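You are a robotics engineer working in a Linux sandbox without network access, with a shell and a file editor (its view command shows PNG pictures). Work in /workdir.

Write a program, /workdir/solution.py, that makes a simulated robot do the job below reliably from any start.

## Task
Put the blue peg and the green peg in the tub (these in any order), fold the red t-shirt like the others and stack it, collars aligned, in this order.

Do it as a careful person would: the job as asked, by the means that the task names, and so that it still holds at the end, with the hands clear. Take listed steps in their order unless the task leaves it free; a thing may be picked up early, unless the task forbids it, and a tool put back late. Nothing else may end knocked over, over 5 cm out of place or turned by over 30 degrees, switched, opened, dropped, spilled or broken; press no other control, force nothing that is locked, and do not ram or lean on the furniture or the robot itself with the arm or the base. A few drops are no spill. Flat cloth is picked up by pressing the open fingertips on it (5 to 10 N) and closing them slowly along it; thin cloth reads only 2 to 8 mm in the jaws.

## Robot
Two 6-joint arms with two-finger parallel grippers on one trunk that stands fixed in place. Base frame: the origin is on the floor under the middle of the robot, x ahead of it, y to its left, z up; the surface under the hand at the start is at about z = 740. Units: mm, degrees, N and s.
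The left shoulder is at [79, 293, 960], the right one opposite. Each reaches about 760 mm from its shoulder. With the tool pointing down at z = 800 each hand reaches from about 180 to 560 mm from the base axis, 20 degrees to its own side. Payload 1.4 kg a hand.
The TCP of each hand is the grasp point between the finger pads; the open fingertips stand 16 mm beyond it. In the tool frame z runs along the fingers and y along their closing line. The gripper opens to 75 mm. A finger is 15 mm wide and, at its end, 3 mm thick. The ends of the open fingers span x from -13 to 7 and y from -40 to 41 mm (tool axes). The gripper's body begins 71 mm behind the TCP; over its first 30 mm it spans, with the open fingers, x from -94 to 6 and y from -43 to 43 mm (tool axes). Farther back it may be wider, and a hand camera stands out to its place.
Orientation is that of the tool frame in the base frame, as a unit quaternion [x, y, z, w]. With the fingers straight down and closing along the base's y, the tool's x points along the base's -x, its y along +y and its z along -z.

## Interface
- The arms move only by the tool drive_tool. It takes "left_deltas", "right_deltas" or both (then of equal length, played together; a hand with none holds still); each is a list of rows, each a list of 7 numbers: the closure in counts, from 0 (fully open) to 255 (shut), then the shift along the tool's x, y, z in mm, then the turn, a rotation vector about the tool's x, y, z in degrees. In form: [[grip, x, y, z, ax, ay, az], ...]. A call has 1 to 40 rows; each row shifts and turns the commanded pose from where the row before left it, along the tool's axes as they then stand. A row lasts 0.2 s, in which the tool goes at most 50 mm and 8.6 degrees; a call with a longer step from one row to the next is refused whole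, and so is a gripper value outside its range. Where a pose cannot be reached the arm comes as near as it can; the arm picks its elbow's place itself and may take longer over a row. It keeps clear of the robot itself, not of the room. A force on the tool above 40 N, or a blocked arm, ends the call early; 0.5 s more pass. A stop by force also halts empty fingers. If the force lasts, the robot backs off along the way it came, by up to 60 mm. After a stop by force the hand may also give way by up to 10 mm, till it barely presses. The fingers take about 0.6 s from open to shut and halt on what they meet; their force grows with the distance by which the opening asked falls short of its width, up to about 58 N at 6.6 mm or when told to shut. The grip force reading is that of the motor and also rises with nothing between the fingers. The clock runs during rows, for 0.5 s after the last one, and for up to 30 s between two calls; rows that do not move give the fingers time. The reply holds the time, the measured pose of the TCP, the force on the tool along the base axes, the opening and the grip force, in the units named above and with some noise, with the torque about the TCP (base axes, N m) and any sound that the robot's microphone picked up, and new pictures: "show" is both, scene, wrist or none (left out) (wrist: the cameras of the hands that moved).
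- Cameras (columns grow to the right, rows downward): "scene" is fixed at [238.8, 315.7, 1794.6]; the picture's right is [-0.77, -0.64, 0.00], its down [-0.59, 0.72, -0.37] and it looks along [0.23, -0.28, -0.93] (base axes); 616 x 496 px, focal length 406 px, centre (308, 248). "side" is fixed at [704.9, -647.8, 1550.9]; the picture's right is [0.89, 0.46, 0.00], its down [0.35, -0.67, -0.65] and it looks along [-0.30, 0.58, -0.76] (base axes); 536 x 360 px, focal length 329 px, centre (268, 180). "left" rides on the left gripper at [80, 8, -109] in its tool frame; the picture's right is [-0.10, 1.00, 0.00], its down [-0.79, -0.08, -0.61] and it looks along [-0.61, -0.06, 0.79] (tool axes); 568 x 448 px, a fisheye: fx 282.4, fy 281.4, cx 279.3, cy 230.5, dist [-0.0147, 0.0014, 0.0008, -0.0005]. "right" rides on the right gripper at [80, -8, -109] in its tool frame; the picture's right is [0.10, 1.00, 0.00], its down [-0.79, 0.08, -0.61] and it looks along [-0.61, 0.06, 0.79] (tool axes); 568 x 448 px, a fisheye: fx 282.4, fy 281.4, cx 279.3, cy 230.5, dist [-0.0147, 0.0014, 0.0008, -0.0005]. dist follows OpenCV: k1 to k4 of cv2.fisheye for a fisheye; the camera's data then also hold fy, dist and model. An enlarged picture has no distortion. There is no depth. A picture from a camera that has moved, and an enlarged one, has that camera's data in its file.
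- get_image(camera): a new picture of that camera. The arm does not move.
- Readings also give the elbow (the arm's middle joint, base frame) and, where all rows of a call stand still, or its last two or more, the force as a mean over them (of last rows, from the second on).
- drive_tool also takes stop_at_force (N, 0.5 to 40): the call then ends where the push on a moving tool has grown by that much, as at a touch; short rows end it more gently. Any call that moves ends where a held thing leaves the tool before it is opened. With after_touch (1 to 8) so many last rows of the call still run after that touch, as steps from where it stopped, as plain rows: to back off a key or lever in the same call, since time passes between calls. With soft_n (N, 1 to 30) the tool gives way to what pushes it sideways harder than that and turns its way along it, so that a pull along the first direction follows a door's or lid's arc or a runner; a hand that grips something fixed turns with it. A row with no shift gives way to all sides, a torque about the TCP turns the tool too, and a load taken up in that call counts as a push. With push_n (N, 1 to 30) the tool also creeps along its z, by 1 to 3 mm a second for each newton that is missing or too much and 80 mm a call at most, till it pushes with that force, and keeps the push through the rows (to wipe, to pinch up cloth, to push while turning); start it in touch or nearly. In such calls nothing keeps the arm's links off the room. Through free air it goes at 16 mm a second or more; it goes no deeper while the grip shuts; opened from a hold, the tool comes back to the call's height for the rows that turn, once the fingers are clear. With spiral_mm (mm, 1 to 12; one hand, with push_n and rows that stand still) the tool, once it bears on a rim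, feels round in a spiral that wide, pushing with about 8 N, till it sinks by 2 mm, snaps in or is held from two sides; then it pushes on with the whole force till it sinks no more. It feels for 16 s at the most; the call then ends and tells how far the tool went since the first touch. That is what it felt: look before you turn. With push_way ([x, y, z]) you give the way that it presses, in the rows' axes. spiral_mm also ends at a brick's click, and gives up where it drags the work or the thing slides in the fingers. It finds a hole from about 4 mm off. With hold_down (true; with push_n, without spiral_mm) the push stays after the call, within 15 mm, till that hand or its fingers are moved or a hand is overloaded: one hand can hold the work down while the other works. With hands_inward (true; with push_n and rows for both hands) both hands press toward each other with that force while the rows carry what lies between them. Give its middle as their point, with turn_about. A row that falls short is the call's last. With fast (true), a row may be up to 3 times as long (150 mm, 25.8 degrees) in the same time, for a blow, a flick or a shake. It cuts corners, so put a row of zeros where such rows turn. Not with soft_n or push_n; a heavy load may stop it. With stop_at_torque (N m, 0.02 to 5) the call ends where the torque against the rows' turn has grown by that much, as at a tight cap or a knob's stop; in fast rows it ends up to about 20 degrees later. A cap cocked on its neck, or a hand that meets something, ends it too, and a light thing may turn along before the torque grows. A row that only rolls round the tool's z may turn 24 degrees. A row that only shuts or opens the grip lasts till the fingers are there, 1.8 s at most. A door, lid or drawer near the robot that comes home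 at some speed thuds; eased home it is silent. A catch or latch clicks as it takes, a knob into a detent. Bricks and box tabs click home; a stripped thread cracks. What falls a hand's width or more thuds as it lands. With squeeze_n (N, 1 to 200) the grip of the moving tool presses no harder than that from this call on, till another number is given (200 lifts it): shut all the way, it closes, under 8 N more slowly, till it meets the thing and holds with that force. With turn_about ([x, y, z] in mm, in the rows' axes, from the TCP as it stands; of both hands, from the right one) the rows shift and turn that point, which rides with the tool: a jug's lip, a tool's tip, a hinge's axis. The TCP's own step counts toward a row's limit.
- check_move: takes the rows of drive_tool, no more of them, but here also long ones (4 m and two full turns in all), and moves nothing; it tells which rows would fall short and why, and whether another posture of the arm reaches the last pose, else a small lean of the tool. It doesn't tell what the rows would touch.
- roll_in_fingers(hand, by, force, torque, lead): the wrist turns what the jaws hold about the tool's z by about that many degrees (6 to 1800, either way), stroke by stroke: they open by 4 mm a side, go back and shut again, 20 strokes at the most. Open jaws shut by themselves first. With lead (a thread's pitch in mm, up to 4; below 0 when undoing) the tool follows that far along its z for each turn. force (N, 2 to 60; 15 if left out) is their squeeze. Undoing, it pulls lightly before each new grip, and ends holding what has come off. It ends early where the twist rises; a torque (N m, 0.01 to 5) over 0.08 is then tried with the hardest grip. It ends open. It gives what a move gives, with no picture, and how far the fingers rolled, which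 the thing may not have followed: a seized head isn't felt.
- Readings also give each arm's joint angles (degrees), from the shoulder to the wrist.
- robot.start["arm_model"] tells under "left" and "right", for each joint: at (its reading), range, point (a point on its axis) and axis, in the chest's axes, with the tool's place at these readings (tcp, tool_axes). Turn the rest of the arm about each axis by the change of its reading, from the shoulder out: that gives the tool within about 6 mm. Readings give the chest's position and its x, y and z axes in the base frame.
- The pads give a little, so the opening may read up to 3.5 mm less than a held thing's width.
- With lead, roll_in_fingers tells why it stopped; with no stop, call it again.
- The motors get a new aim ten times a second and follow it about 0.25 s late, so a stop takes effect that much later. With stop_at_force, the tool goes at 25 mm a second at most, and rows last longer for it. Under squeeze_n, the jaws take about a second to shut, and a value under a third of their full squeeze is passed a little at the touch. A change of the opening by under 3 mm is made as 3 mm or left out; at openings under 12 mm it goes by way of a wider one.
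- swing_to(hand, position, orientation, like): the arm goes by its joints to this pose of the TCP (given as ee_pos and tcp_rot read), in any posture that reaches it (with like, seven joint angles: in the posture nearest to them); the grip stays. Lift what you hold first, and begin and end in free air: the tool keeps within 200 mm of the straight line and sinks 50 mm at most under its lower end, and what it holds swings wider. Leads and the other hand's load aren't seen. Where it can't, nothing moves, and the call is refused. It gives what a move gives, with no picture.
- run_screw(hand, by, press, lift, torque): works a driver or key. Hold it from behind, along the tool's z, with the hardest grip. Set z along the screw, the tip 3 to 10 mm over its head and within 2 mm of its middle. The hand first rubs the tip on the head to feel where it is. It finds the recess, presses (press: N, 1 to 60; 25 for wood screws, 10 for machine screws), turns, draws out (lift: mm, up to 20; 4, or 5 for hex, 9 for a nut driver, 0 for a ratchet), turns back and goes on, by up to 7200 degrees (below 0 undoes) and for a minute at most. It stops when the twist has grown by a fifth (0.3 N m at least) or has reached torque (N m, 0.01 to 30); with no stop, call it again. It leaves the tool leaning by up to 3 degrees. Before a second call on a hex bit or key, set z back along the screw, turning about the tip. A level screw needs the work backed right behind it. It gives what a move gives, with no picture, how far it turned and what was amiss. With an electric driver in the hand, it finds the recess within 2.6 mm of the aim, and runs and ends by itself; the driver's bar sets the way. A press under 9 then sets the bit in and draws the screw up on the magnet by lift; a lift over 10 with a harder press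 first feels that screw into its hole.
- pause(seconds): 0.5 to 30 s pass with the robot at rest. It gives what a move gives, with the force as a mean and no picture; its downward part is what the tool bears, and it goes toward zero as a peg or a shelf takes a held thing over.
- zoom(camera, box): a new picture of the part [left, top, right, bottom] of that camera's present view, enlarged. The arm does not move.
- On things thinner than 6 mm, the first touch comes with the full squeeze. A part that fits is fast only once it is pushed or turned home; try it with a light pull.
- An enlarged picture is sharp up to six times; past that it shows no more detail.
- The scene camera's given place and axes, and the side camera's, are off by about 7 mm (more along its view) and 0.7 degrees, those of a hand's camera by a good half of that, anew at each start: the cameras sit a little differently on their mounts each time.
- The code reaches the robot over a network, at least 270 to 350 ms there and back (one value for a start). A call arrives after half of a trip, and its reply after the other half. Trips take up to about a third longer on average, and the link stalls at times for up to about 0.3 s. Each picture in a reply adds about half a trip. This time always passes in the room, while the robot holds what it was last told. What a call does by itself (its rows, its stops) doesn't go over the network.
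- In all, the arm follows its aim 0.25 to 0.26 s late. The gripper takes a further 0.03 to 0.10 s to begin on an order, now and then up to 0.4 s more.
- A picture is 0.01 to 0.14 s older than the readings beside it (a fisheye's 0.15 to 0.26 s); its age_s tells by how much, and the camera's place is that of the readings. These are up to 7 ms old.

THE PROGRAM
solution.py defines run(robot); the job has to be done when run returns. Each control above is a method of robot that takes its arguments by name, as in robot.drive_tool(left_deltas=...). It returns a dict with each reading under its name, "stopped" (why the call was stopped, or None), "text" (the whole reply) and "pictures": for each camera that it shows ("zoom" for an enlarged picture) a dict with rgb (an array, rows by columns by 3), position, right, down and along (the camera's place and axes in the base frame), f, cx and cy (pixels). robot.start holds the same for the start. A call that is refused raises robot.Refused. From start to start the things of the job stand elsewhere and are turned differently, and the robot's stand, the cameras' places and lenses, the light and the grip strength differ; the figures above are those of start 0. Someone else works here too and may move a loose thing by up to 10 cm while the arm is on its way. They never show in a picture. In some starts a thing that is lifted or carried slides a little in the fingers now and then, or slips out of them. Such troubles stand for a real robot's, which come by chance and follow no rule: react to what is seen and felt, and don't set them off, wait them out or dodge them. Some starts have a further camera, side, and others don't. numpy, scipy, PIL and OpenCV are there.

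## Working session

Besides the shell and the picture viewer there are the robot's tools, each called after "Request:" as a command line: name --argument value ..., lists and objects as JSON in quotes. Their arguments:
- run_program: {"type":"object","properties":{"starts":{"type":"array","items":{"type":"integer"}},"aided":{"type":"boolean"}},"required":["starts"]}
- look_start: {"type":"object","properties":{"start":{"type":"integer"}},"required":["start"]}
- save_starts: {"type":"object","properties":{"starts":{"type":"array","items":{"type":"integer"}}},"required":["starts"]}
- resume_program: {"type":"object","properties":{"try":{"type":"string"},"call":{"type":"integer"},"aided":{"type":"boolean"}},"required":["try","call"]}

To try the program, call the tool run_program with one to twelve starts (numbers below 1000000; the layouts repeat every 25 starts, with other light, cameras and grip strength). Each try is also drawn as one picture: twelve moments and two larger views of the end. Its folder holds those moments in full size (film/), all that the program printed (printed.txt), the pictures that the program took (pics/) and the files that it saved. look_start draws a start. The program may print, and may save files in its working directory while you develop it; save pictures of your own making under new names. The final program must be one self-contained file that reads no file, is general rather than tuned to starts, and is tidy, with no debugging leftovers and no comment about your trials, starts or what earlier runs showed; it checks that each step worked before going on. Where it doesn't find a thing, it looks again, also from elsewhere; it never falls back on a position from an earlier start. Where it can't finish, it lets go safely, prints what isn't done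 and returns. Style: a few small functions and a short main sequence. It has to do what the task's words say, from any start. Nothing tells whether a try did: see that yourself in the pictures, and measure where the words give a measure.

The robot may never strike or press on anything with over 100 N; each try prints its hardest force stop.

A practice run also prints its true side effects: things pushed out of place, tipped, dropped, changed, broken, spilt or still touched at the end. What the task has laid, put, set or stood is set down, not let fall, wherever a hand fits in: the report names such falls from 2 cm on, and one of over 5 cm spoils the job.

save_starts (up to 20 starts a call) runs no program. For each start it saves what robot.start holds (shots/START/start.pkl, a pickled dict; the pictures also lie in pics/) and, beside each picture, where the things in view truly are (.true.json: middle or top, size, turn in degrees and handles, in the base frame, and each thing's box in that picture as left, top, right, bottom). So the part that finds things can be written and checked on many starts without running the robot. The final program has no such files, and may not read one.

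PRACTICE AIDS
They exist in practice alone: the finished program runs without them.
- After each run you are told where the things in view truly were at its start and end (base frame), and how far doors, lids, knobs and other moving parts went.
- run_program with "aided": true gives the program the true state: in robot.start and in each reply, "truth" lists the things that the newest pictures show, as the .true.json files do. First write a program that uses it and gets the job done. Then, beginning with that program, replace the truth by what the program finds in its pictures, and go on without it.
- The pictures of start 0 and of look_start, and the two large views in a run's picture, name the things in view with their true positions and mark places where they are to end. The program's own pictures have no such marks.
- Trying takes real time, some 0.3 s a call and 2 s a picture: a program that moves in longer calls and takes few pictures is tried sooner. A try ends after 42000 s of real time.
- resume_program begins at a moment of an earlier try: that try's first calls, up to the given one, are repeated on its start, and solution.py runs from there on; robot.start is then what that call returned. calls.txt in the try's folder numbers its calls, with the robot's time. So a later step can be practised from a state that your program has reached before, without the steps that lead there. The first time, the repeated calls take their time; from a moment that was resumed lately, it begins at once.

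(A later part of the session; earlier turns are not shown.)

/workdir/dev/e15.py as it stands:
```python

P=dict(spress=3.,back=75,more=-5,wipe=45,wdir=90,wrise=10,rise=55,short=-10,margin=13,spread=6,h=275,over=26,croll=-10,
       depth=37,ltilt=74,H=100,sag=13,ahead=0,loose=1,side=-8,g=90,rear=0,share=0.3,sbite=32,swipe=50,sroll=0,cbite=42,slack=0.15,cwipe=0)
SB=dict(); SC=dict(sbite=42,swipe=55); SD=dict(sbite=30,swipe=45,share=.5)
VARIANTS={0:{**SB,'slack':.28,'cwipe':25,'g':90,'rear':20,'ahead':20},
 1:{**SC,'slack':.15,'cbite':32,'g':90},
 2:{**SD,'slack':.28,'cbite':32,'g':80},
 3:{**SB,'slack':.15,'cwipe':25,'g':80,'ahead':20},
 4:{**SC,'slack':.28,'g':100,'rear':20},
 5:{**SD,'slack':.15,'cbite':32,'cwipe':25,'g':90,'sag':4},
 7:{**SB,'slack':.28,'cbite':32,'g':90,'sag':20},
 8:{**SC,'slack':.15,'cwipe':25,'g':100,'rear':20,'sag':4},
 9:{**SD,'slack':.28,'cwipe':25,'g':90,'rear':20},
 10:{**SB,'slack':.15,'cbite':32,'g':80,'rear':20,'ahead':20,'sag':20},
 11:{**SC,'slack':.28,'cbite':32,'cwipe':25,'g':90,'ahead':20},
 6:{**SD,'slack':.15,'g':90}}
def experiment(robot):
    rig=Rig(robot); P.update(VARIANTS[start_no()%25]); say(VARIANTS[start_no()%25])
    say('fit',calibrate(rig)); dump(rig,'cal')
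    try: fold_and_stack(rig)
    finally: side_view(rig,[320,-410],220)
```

```bash
cd /workdir/dev; ls -la; wc -l core.py pegs.py cloth.py dbg.py e14.py e15.py; cat mk.sh; cat sum.sh; ls /workdir/runs | tail -15
```

```text
total 392
drwxr-xr-x 2 agent agent  4096 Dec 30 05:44 .
drwxr-xr-x 8 agent agent  4096 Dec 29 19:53 ..
-rw-r--r-- 1 agent agent  1087 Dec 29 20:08 a1.py
-rw-r--r-- 1 agent agent  3318 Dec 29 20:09 a2.py
-rw-r--r-- 1 agent agent  3769 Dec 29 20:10 a3.py
-rw-r--r-- 1 agent agent  9643 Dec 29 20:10 a3.txt
-rw-r--r-- 1 agent agent   900 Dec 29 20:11 a4.py
-rw-r--r-- 1 agent agent  1141 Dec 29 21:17 a5.py
-rw-r--r-- 1 agent agent   780 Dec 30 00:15 a6.py
-rw-r--r-- 1 agent agent  4112 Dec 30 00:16 a7.py
-rw-r--r-- 1 agent agent  1120 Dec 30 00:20 a8.py
-rw-r--r-- 1 agent agent   660 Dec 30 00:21 a9.py
-rw-r--r-- 1 agent agent  1293 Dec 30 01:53 b1.py
-rw-r--r-- 1 agent agent  1713 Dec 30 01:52 b2.py
-rw-r--r-- 1 agent agent  1272 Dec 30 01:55 b3.py
-rw-r--r-- 1 agent agent  1362 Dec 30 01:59 b4.py
-rw-r--r-- 1 agent agent   971 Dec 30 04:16 b5.py
-rw-r--r-- 1 agent agent   987 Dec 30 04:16 b6.py
-rw-r--r-- 1 agent agent   710 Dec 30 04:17 b7.py
-rw-r--r-- 1 agent agent 20140 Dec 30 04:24 cloth.py
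-rw-r--r-- 1 agent agent  4770 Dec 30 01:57 cloth_v1.py
-rw-r--r-- 1 agent agent 18915 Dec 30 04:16 cloth_v2.py
-rw-r--r-- 1 agent agent 22964 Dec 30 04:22 core.py
-rw-r--r-- 1 agent agent 18911 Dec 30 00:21 core_v1.py
-rw-r--r-- 1 agent agent 21766 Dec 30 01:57 core_v2.py
-rw-r--r-- 1 agent agent 22950 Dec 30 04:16 core_v3.py
-rw-r--r-- 1 agent agent  3421 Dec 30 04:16 dbg.py
-rw-r--r-- 1 agent agent  1575 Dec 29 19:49 e1.py
-rw-r--r-- 1 agent agent 10001 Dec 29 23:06 e10.py
-rw-r--r-- 1 agent agent  2300 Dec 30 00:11 e11.py
-rw-r--r-- 1 agent agent   809 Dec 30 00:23 e12.py
-rw-r--r-- 1 agent agent  3144 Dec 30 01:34 e13.py
-rw-r--r-- 1 agent agent   645 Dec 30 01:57 e14.py
-rw-r--r-- 1 agent agent  1194 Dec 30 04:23 e15.py
-rw-r--r-- 1 agent agent   772 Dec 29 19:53 e2.py
-rw-r--r-- 1 agent agent  1490 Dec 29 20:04 e3.py
-rw-r--r-- 1 agent agent  1440 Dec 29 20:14 e4.py
-rw-r--r-- 1 agent agent  2847 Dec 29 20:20 e5.py
-rw-r--r-- 1 agent agent  3238 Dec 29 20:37 e6.py
-rw-r--r-- 1 agent agent  1244 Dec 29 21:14 e7.py
-rw-r--r-- 1 agent agent  7159 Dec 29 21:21 e8.py
-rw-r--r-- 1 agent agent  7967 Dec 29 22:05 e9.py
-rw-r--r-- 1 agent agent  1599 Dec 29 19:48 kin.py
-rw-r--r-- 1 agent agent  3399 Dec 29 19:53 lib.py
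-rwxr-xr-x 1 agent agent   107 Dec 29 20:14 mk.sh
-rw-r--r-- 1 agent agent  6120 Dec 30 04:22 mock.py
-rw-r--r-- 1 agent agent  1061 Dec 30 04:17 p1.py
-rw-r--r-- 1 agent agent 10210 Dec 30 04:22 pegs.py
-rw-r--r-- 1 agent agent  9165 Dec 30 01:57 pegs_v1.py
-rw-r--r-- 1 agent agent  9762 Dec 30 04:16 pegs_v2.py
-rwxr-xr-x 1 agent agent   250 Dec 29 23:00 rep.sh
-rw-r--r-- 1 agent agent   922 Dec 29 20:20 sheet.py
-rw-r--r-- 1 agent agent  1163 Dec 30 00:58 st.py
-rwxr-xr-x 1 agent agent   360 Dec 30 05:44 sum.sh
-rw-r--r-- 1 agent agent  1057 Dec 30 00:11 t1.py
-rw-r--r-- 1 agent agent  1305 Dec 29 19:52 view.py
  526 core.py
  208 pegs.py
  397 cloth.py
   58 dbg.py
   12 e14.py
   21 e15.py
 1222 total
#!/bin/bash
cd /workdir/dev; cat core.py "$@" > ../solution.py; python3 -m py_compile ../solution.py; date
#!/bin/bash
cd /workdir/runs; L=$(ls | tail -1 | cut -c1-3); for d in $(ls -d ${1:-$L}_* | sort -t t -k3 -n); do echo "== ${d#*start} $(head -1 $d/log.txt | cut -c9- | tr -d "' {}")"; grep -E "TROUBLE|PEGFAIL|Trouble:|Error|PACKET|PLAN|RESULT|MISSED${2:+|$2}" $d/log.txt | sed 's/^\[[ 0-9]*\]//' | cut -c1-160; grep LOOK $d/log.txt | tail -1 | cut -c13-; done
017_start8
017_start82
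018_start1
019_start0
019_start1
019_start10
019_start11
019_start2
019_start3
019_start4
019_start5
019_start6
019_start7
019_start8
019_start9
```

```bash
cd /workdir/dev; cat core.py
```

```text
from contextlib import suppress
from itertools import product

import cv2
import numpy as np
from scipy.ndimage import map_coordinates
from scipy.optimize import least_squares
from scipy.spatial import cKDTree
from scipy.spatial.transform import Rotation

TABLE = 740.0
CLOTH = TABLE + 4.0
MIDDLE = np.array([440.0, 0.0])
UP = np.array([0.0, 0.0, 1.0])
SIDE = {"left": 1, "right": -1}
JOINTS = [0, 1, 3, 4, 5, 6]
FRICTION_LAG = np.radians([0.2, 0.3, 0.95, 1.4, 0.85, 1.0])
LAG_PER_REACH = np.radians([0.0, 2.6, 0.0, 0.0, 0.0, 0.0]) / 1000  # rad / mm
STEADY_SAG = np.radians([0.0, 0.25, 0.1, 0.0, 0.0, 0.0])
STIFFNESS = np.array([80.0, 80.0, 80.0, 10.0, 10.0, 10.0]) * 1000  # N mm / rad
FINGERTIP = np.array([0.0, 0.0, 16.0])
OPEN, SHUT = 75.0, 0.0


class Trouble(Exception):
    """A step did not work."""


def spin(vector):
    return Rotation.from_rotvec(vector).as_matrix()


def unit(vector):
    return vector / np.linalg.norm(vector)


def turn_between(a, b):
    return Rotation.from_matrix(a.T @ b).as_rotvec()


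def along(degrees):
    return np.array([np.cos(np.radians(degrees)), np.sin(np.radians(degrees))])


def bearing(vector):
    return np.degrees(np.arctan2(vector[1], vector[0]))


def wrap(degrees, period=360):
    return (degrees + period / 2) % period - period / 2


def at(xy, z):
    return np.array([xy[0], xy[1], z], float)


def attitude(yaw, pitch=0.0, roll=0.0):
    """Fingers down, leaning by pitch towards yaw and by roll to the left of it."""
    lean = Rotation.from_euler("ZXY", [yaw, roll, -pitch], degrees=True)
    return lean.as_matrix() @ np.diag([-1.0, 1.0, -1.0])


def leaning(yaw, toward, degrees):
    """Fingers down at this yaw, then leant over to point toward a bearing."""
    return spin(at(along(toward - 90), 0) * np.radians(degrees)) @ attitude(yaw)


class Arm:
    """Kinematics of one arm, with what is known of its errors and of its present command."""

    def __init__(self, name, start):
        model, chest = start["arm_model"][name], np.array(start["chest position"])
        self.name = name
        self.zero = np.radians(model["at"])[JOINTS]
        self.limits = np.radians(model["range"])[JOINTS]
        self.limits[2, 0] = np.radians(18)
        self.points = np.array(model["point"])[JOINTS] + chest
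        axes = np.array(model["axis"])[JOINTS]
        self.axes = axes / np.linalg.norm(axes, axis=1, keepdims=True)
        self.tcp = np.array(model["tcp"]) + chest
        self.frame = Rotation.from_matrix(np.array(model["tool_axes"]).T).as_matrix()
        self.base = self.points[0, :2]
        self.joint_error, self.camera_error = np.zeros(6), np.zeros(3)
        self.read(start)
        self.restart(self.reading, OPEN)

    def read(self, reply):
        self.q = np.radians(reply[self.name + "_joint angles"])[JOINTS]
        self.width = reply[self.name + "_grip_width"]
        self.reading = (np.array(reply[self.name + "_ee_pos"]),
                        Rotation.from_quat(reply[self.name + "_tcp_rot"]).as_matrix())

    def restart(self, command, gap):
        """Go on from where the arm stands, under the given commanded TCP pose."""
        self.command, self.lead = command, np.zeros(6)
        tip, frame = self.pose()
        self.goal = dict(tip=tip, frame=frame, gap=gap, press=0.0)

    def chain(self, q):
        turns = spin(self.axes * (q - self.zero)[:, None])
        frame, shift, points, axes = np.eye(3), np.zeros(3), [], []
        for point, axis, turn in zip(self.points, self.axes, turns):
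            points.append(frame @ point + shift)
            axes.append(frame @ axis)
            shift = shift + frame @ (point - turn @ point)
            frame = frame @ turn
        return frame @ self.tcp + shift, frame @ self.frame, np.array(points), np.array(axes)

    def forward(self, q):
        """True fingertip place, tool axes and Jacobian at these joint readings."""
        tcp, frame, points, axes = self.chain(q + self.joint_error)
        tip = tcp + frame @ FINGERTIP
        return tip, frame, np.vstack([np.cross(axes, tip - points).T, axes.T])

    def pose(self):
        return self.forward(self.q)[:2]

    def inverse(self, tip, frame, q=None):
        """Joint readings that bring the fingertips nearest to the pose, and the miss in mm."""
        q = self.zero if q is None else q
        weight = np.array([1, 1, 1, 200, 200, 200])
        for _ in range(40):
            here, axes, jacobian = self.forward(q)
            miss = np.r_[tip - here, axes @ turn_between(axes, frame)] * weight
            if np.abs(miss).max() < 0.1:
                break
            jacobian = jacobian * weight[:, None]
            step = np.linalg.solve(jacobian.T @ jacobian + 100 * np.eye(6), jacobian.T @ miss)
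            q = np.clip(q + step * min(1, 0.4 / np.abs(step).max()), *self.limits.T)
        return q, np.linalg.norm(miss)

    def shortfall(self):
        """How far the fingertips stand from their goal, as far as friction explains it."""
        return np.clip(self.goal["tip"] - self.pose()[0], -10, 10)

    def reaches(self, tip, frame, elbow=32):
        q, miss = self.inverse(tip, frame)
        room = np.minimum(q - self.limits[:, 0], self.limits[:, 1] - q)
        return miss < 1 and q[2] > np.radians(elbow) and room.min() > np.radians(3)

    def least_lean(self, tips, yaw, toward=None, least=0):
        """Tool axes with this yaw, leaning as little as brings all these places into easy reach."""
        for degrees in range(least, 56, 2):
            frame = leaning(yaw, yaw if toward is None else toward, degrees)
            if all(self.reaches(tip, frame) for tip in tips):
                return frame
        raise Trouble(f"the {self.name} hand cannot reach {tips[0].round()}")

    def way_up(self):
        """A place well above the table that the hand reaches with its present tool axes."""
        tip, frame = self.goal["tip"], self.goal["frame"]
        for height, pull in product((max(tip[2], 885), 850, 820), range(0, 200, 20)):
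            place = at(tip[:2] + pull * unit(self.base - tip[:2]), height)
            if self.reaches(place, frame, elbow=26):
                return place
        return tip

    def commands(self, goals):
        """TCP poses to command so that the soft, sticky joints follow these goals."""
        q, poses = self.q, []
        for goal in goals:
            target, miss = self.inverse(goal["tip"], goal["frame"], q)
            if miss > 16:
                raise Trouble(f"the {self.name} hand cannot reach {goal['tip'].round()}")
            travel = target - q
            share = np.minimum(1, (travel / np.radians(0.4)) ** 2)
            self.lead = self.lead + share * (np.sign(travel) - self.lead)
            q = target
            lag = FRICTION_LAG + LAG_PER_REACH * np.linalg.norm(self.chain(q)[2][4, :2] - self.base)
            push = -goal["press"] * self.forward(q)[2][2] / STIFFNESS
            self.aim = np.clip(q + self.lead * lag - STEADY_SAG + push, *self.limits.T)
            poses.append(self.chain(self.aim)[:2])
        return poses


def blend(a, b, share):
    goal = {key: a[key] + (b[key] - a[key]) * share for key in ("tip", "gap", "press")}
    return dict(goal, frame=a["frame"] @ spin(turn_between(a["frame"], b["frame"]) * share))


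class Rig:
    """The robot, driven by fingertip goals in the calibrated frame."""

    def __init__(self, robot):
        self.robot = robot
        self.arms = {name: Arm(name, robot.start) for name in SIDE}
        self.left, self.right = self.arms["left"], self.arms["right"]
        self.scene = robot.start["pictures"].get("scene") or robot.get_image(camera="scene")["pictures"]["scene"]
        self.scene_error = np.zeros(6)
        self.parked = set()

    def take(self, reply):
        for arm in self.arms.values():
            arm.read(reply)
        self.reply = reply
        return reply

    def move(self, routes, step=35.0, **options):
        """Lead each arm through its keys (changes of tip, frame, gap, press; rows), in step."""
        goals, last = {arm: [] for arm in routes}, {arm: arm.goal for arm in routes}
        for keys in zip(*routes.values()):
            ends = {arm: {**last[arm], "rows": 1, **key} for arm, key in zip(routes, keys)}
            count = max(max(end["rows"], np.linalg.norm(end["tip"] - last[arm]["tip"]) / end.get("step", step),
                            np.degrees(np.linalg.norm(turn_between(last[arm]["frame"], end["frame"]))) / 6.5)
                        for arm, end in ends.items())
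            count = int(np.ceil(count))
            for arm, end in ends.items():
                goals[arm] += [blend(last[arm], end, (i + 1) / count) for i in range(count)]
                last[arm] = goals[arm][-1]
        poses = {arm: arm.commands(goals[arm]) for arm in routes}
        for arm in routes:
            arm.goal = last[arm]
        return self.play(poses, goals, options)

    def play(self, poses, goals, options):
        rows = {arm: [] for arm in poses}
        for i in range(len(next(iter(poses.values())))):
            parts = max(max(np.linalg.norm(poses[arm][i][0] - arm.command[0]) / 49,
                            np.degrees(np.linalg.norm(turn_between(arm.command[1], poses[arm][i][1]))) / 8.5, 1)
                        for arm in poses)
            parts = int(np.ceil(parts))
            for arm in poses:
                (place, frame), (end, end_frame) = arm.command, poses[arm][i]
                turn = turn_between(frame, end_frame) / parts
                grip = int(round(255 * (1 - goals[arm][i]["gap"] / OPEN)))
                for k in range(parts):
                    shift = (frame @ spin(turn * k)).T @ (end - place) / parts
                    rows[arm].append([grip, *shift.tolist(), *np.degrees(turn).tolist()])
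                arm.command = poses[arm][i]
                self.parked.discard(arm)
        total = len(next(iter(rows.values())))
        for first in range(0, total, 40):
            deltas = {arm.name + "_deltas": rows[arm][first:first + 40] for arm in rows}
            reply = self.take(self.robot.drive_tool(**deltas, **(options if first + 40 >= total else {})))
            if reply["stopped"]:
                for arm in rows:
                    arm.restart(arm.reading, arm.goal["gap"])
                raise Trouble(reply["stopped"])
            if "out of reach" in reply["text"]:
                for arm in rows:
                    self.swing(arm, *arm.pose())
                raise Trouble("a hand fell short of its way")
        return reply

    def swing(self, arm, tip, frame):
        tcp, axes = arm.chain(arm.inverse(tip, frame)[0])[:2]
        self.take(self.robot.swing_to(hand=arm.name, position=tcp.tolist(),
                                      orientation=Rotation.from_matrix(axes).as_quat().tolist()))
        arm.restart((tcp, axes), arm.goal["gap"])
        self.parked.discard(arm)

    def park(self, *arms):
        """Swing the arms out to the sides, clear of the scene camera's view of the table."""
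        for arm in arms or self.arms.values():
            if arm not in self.parked:
                side = SIDE[arm.name]
                self.swing(arm, at(arm.base + 300 * along(80 * side), 960), attitude(80 * side))
                self.parked.add(arm)

    def approach(self, arm, xy):
        """Bring a parked arm over the table, short of a place."""
        if arm in self.parked:
            heading = bearing(xy - arm.base)
            reach = np.clip(np.linalg.norm(xy - arm.base), 300, 380)
            self.swing(arm, at(arm.base + reach * along(heading), 900), attitude(heading))

    def retreat(self, *arms):
        """Draw the hands up and back, and park them."""
        self.move({arm: [dict(tip=arm.way_up())] for arm in arms}, step=45)
        self.park(*arms)

    def together(self, *stages, **options):
        """Move through stages, each of which holds one key for every arm that takes part."""
        return self.move({arm: [stage[arm] for stage in stages] for arm in stages[0]}, **options)

    def touch_down(self, stage):
        """Lower the hands from above till they press lightly. Gives how much higher each met the floor."""
        self.move({arm: [dict(key, tip=key["tip"] + 22 * UP), dict(key, step=8), dict(press=5.0, rows=2)]
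                   for arm, key in stage.items()})
        return {arm: -arm.shortfall()[2] for arm in stage}

    def look(self, centre, radius):
        """An enlarged scene picture of the table round this place."""
        corners = [at(centre + radius * along(a), TABLE) for a in range(0, 360, 30)]
        pixels = project(self.scene, np.array(corners))
        size = np.array(self.scene["rgb"].shape[1::-1])
        box = np.r_[np.clip(pixels.min(0), 0, size - 20), np.clip(pixels.max(0), 20, size)]
        picture = self.robot.zoom(camera="scene", box=[int(b) for b in box])["pictures"]["zoom"]
        return shifted(picture, self.scene_error[:3], spin(self.scene_error[3:]))

    def peek(self, arm, *keys):
        """Move a hand, and give its camera's picture with the camera's calibrated place."""
        picture = self.move({arm: [*keys, dict(rows=2)]}, show="wrist")["pictures"][arm.name]
        return mounted(picture, arm, arm.reading, arm.q)

    def views(self):
        """Pictures of the table: from above first, then from the hands."""
        self.park()
        yield self.look(MIDDLE, 600)
        for arm in self.arms.values():
            for heading in np.array([30, -10, -50]) * SIDE[arm.name]:
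                self.swing(arm, at(arm.base + 330 * along(heading), 960), attitude(heading, 15))
                yield self.peek(arm)
            self.park(arm)

    def find(self, finder, name):
        for picture in self.views():
            if (found := finder(picture)) is not None:
                self.park()
                return found
        raise Trouble(f"{name} is nowhere to be seen")


# ---------------------------------------------------------------- cameras

def shifted(picture, shift, turn):
    axes = {key: turn @ np.array(picture[key]) for key in ("right", "down", "along")}
    return {**picture, **axes, "position": picture["position"] + shift}


def mounted(picture, arm, reading, q):
    tip, frame, _ = arm.forward(q)
    turn = frame @ reading[1].T
    place = tip + frame @ (arm.camera_error - FINGERTIP) + turn @ (picture["position"] - reading[0])
    return shifted(picture, place - picture["position"], turn)


def project(picture, points):
    offset = points - picture["position"]
    x, y, z = (offset @ picture[key] for key in ("right", "down", "along"))
    if picture.get("model") == "fisheye":
        radius = np.hypot(x, y) + 1e-9
        angle = np.arctan2(radius, z)
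        z = radius / (angle * np.polyval([*picture["dist"][::-1], 1], angle ** 2))
    return np.stack([picture["cx"] + picture["f"] * x / z,
                     picture["cy"] + picture.get("fy", picture["f"]) * y / z], -1)


def rays(picture, pixels):
    x = (pixels[:, 0] - picture["cx"]) / picture["f"]
    y = (pixels[:, 1] - picture["cy"]) / picture.get("fy", picture["f"])
    z = np.ones_like(x)
    if picture.get("model") == "fisheye":
        angle = radius = np.hypot(x, y) + 1e-9
        for _ in range(4):
            angle = radius / np.polyval([*picture["dist"][::-1], 1], angle ** 2)
        z = radius / np.tan(angle)
    directions = np.c_[x, y, z] @ np.array([picture["right"], picture["down"], picture["along"]])
    return directions / np.linalg.norm(directions, axis=1, keepdims=True)


def on_plane(picture, pixels, height):
    directions = rays(picture, pixels)
    drop = np.minimum(directions[:, 2:], -1e-3)
    return (picture["position"] + directions * (height - picture["position"][2]) / drop)[:, :2]


def top_view(picture, centre, radius, height, pitch):
    """Colours on a level square round a place, rows along x and columns along y."""
    steps = np.arange(-radius, radius + pitch / 2, pitch)
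    x, y = np.meshgrid(centre[0] + steps, centre[1] + steps, indexing="ij")
    pixels = project(picture, np.dstack([x, y, np.full_like(x, height)])).astype(np.float32)
    return cv2.remap(np.ascontiguousarray(picture["rgb"]), pixels, None, cv2.INTER_LINEAR), np.dstack([x, y])


def channels(picture):
    return cv2.split(cv2.GaussianBlur(picture["rgb"].astype(np.float32), (0, 0), 0.8) + 4)


def redness(picture):
    r, g, b = channels(picture)
    return (r - np.maximum(g, 0.8 * b)) / (r + g) - np.maximum(0, (g - b) / (r + g))


def yellowness(picture):
    r, g, b = channels(picture)
    return (np.minimum(r, 1.3 * g) - b) / (r + b)


def contours(mask):
    found = cv2.findContours(mask.astype(np.uint8), cv2.RETR_EXTERNAL, cv2.CHAIN_APPROX_NONE)[0]
    return [c[:, 0].astype(float) for c in sorted(found, key=cv2.contourArea, reverse=True)]


def red_contour(picture):
    found = contours(redness(picture) > 0.24)
    if not found:
        raise Trouble("the red t-shirt is not in view")
    return found[0]


def area(outline):
    return cv2.contourArea(outline.astype(np.float32))


def centroid(outline):
    m = cv2.moments(outline.astype(np.float32))
    return np.array([m["m10"], m["m01"]]) / m["m00"]


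class Frame:
    """Plane coordinates: u along the heading, v to the left of it."""

    def __init__(self, origin, yaw):
        self.origin, self.yaw = np.array(origin, float), yaw
        self.axes = np.array([along(yaw), along(yaw + 90)])

    def local(self, points):
        return (points - self.origin) @ self.axes.T

    def world(self, u, v):
        return self.origin + np.array([u, v]) @ self.axes


def boxed(outline, yaw):
    """Middle frame and size of the rectangle with this heading round an outline."""
    frame = Frame([0, 0], yaw)
    local = frame.local(outline)
    return Frame(frame.world(*(local.min(0) + local.max(0)) / 2), yaw), np.ptp(local, axis=0)


def mirror_axis(outline):
    """Frame at the centroid of an outline, along its best axis of symmetry."""
    centre, tree = centroid(outline), cKDTree(outline)

    def misfit(yaw):
        frame = Frame(centre, yaw)
        return tree.query(centre + frame.local(outline[::4]) * [1, -1] @ frame.axes)[0].mean()

    rough = min(range(-90, 90, 3), key=misfit)
    return Frame(centre, min(np.arange(rough - 3, rough + 3, 0.2), key=misfit))


def flat_shirt(outline):
    """Frame of a flat shirt (origin at the collar, u to the hem), with its outline in it."""
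    frame = mirror_axis(outline)
    u, v = frame.local(outline).T
    if u[np.abs(v).argmax()] > 0:
        frame, u = Frame(frame.origin, wrap(frame.yaw + 180)), -u
    frame = Frame(frame.world(u.min(), 0), frame.yaw)
    return frame, frame.local(outline)


# ---------------------------------------------------------------- calibration

def edge_pixels(picture):
    """Points of the shirt's outline where it borders on bare table."""
    pixels = red_contour(picture)
    cols, rows = pixels.astype(int).T
    down, right = np.gradient(cv2.GaussianBlur(redness(picture), (0, 0), 1.5))
    outward = -np.c_[right[rows, cols], down[rows, cols]]
    outward /= np.linalg.norm(outward, axis=1, keepdims=True) + 1e-9
    size = np.array(picture["rgb"].shape[1::-1])
    beyond = np.clip(pixels + 5 * outward, 0, size - 1).astype(int)
    r, g, b = cv2.GaussianBlur(picture["rgb"], (0, 0), 1)[beyond[:, 1], beyond[:, 0]].astype(float).T
    clear = (r > 55) & (r > 1.03 * b) & (r < 1.5 * g) & (pixels.min(1) > 5) & ((size - pixels).min(1) > 6)
    return (pixels + 0.5 * outward)[clear]


def fit_errors(rig, overview, views):
    """Fit camera and joint errors so that all pictures agree on the shirt's outline."""
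    margin = 150
    mask = np.zeros(np.add(overview["rgb"].shape[:2], 2 * margin), np.uint8)
    cv2.fillPoly(mask, [red_contour(overview).astype(np.int32) + margin], 1)
    distance = cv2.distanceTransform(1 - mask, cv2.DIST_L2, 5) - cv2.distanceTransform(mask, cv2.DIST_L2, 5)
    distance = cv2.GaussianBlur(distance - 0.5 * np.sign(distance), (0, 0), 1)
    distance *= (overview["position"][2] - TABLE) / overview["f"]
    spread = np.r_[5, 5, 8, np.radians([0.5] * 3), np.tile(np.r_[np.radians([0.5, 0.3, 0.4, 2, 2, 2]), 3.5, 3.5, 3.5], 2)]

    def residuals(x, scale):
        errors = x * spread
        rig.scene_error = errors[:6]
        for arm, own in zip(rig.arms.values(), errors[6:].reshape(2, 9)):
            arm.joint_error, arm.camera_error = own[:6], own[6:]
        scene, misses = shifted(overview, errors[:3], spin(errors[3:6])), []
        for arm, reading, q, picture, pixels, weights in views:
            points = on_plane(mounted(picture, arm, reading, q), pixels, CLOTH)
            seen = project(scene, np.c_[points, np.full(len(points), CLOTH)]) + margin
            misses.append(weights * map_coordinates(distance, seen.T[::-1], order=1, mode="nearest"))
        misses = np.concatenate(misses)
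        return np.r_[np.sign(misses) * scale * np.sqrt(np.log1p((misses / scale) ** 2)) / 3, x]

    x = np.zeros(len(spread))
    for scale in (6.0, 1.5):
        x = least_squares(residuals, x, args=(scale,), max_nfev=12).x
    return 3 * np.median(np.abs(residuals(x, 1e3)[:-len(x)]))


def calibrate(rig):
    rig.park()
    overview = rig.look(MIDDLE, 400)
    shirt, _ = flat_shirt(on_plane(overview, red_contour(overview), CLOTH))
    views = []
    for arm in rig.arms.values():
        side = SIDE[arm.name]
        rig.swing(arm, at(arm.base + [320, 0], 920), attitude(0))
        for u, v, z, yaw in ((200, 230, 850, 0), (350, 130, 810, 0), (230, 30, 810, -20),
                             (130, -140, 810, -55), (70, 70, 830, -80), (120, 170, 880, -40)):
            tip = at(shirt.world(u, v * side), z)
            try:
                frame = arm.least_lean([tip], yaw * side, least=6)
                rig.move({arm: [dict(tip=tip, frame=frame), dict(rows=2)]}, show="wrist")
            except Trouble:
                continue
            picture = rig.reply["pictures"][arm.name]
            pixels = edge_pixels(picture)[::5]
            steepness = -rays(picture, pixels)[:, 2]
            pixels, steepness = pixels[steepness > 0.2], steepness[steepness > 0.2]
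            blur = (picture["position"][2] - TABLE) / steepness ** 2 / picture["f"]
            views.append((arm, arm.reading, arm.q, picture, pixels, 1 / (1 + blur)))
        rig.park(arm)
    return fit_errors(rig, overview, views)


def follow(frame, marks, outline):
    """Move the frame so that the marks (in its coordinates) lie on the outline again."""
    tree = cKDTree(outline)

    def misses(x):
        moved = Frame(frame.origin + x[:2], frame.yaw + x[2] / 4)
        return np.r_[tree.query(moved.origin + marks @ moved.axes, k=2)[0].mean(1), 0.05 * x]

    x = np.zeros(3)
    for scale in (10.0, 2.0):
        x = least_squares(misses, x + 1e-3, loss="cauchy", f_scale=scale, x_scale=5, diff_step=None).x
    return Frame(frame.origin + x[:2], frame.yaw + x[2] / 4)
```

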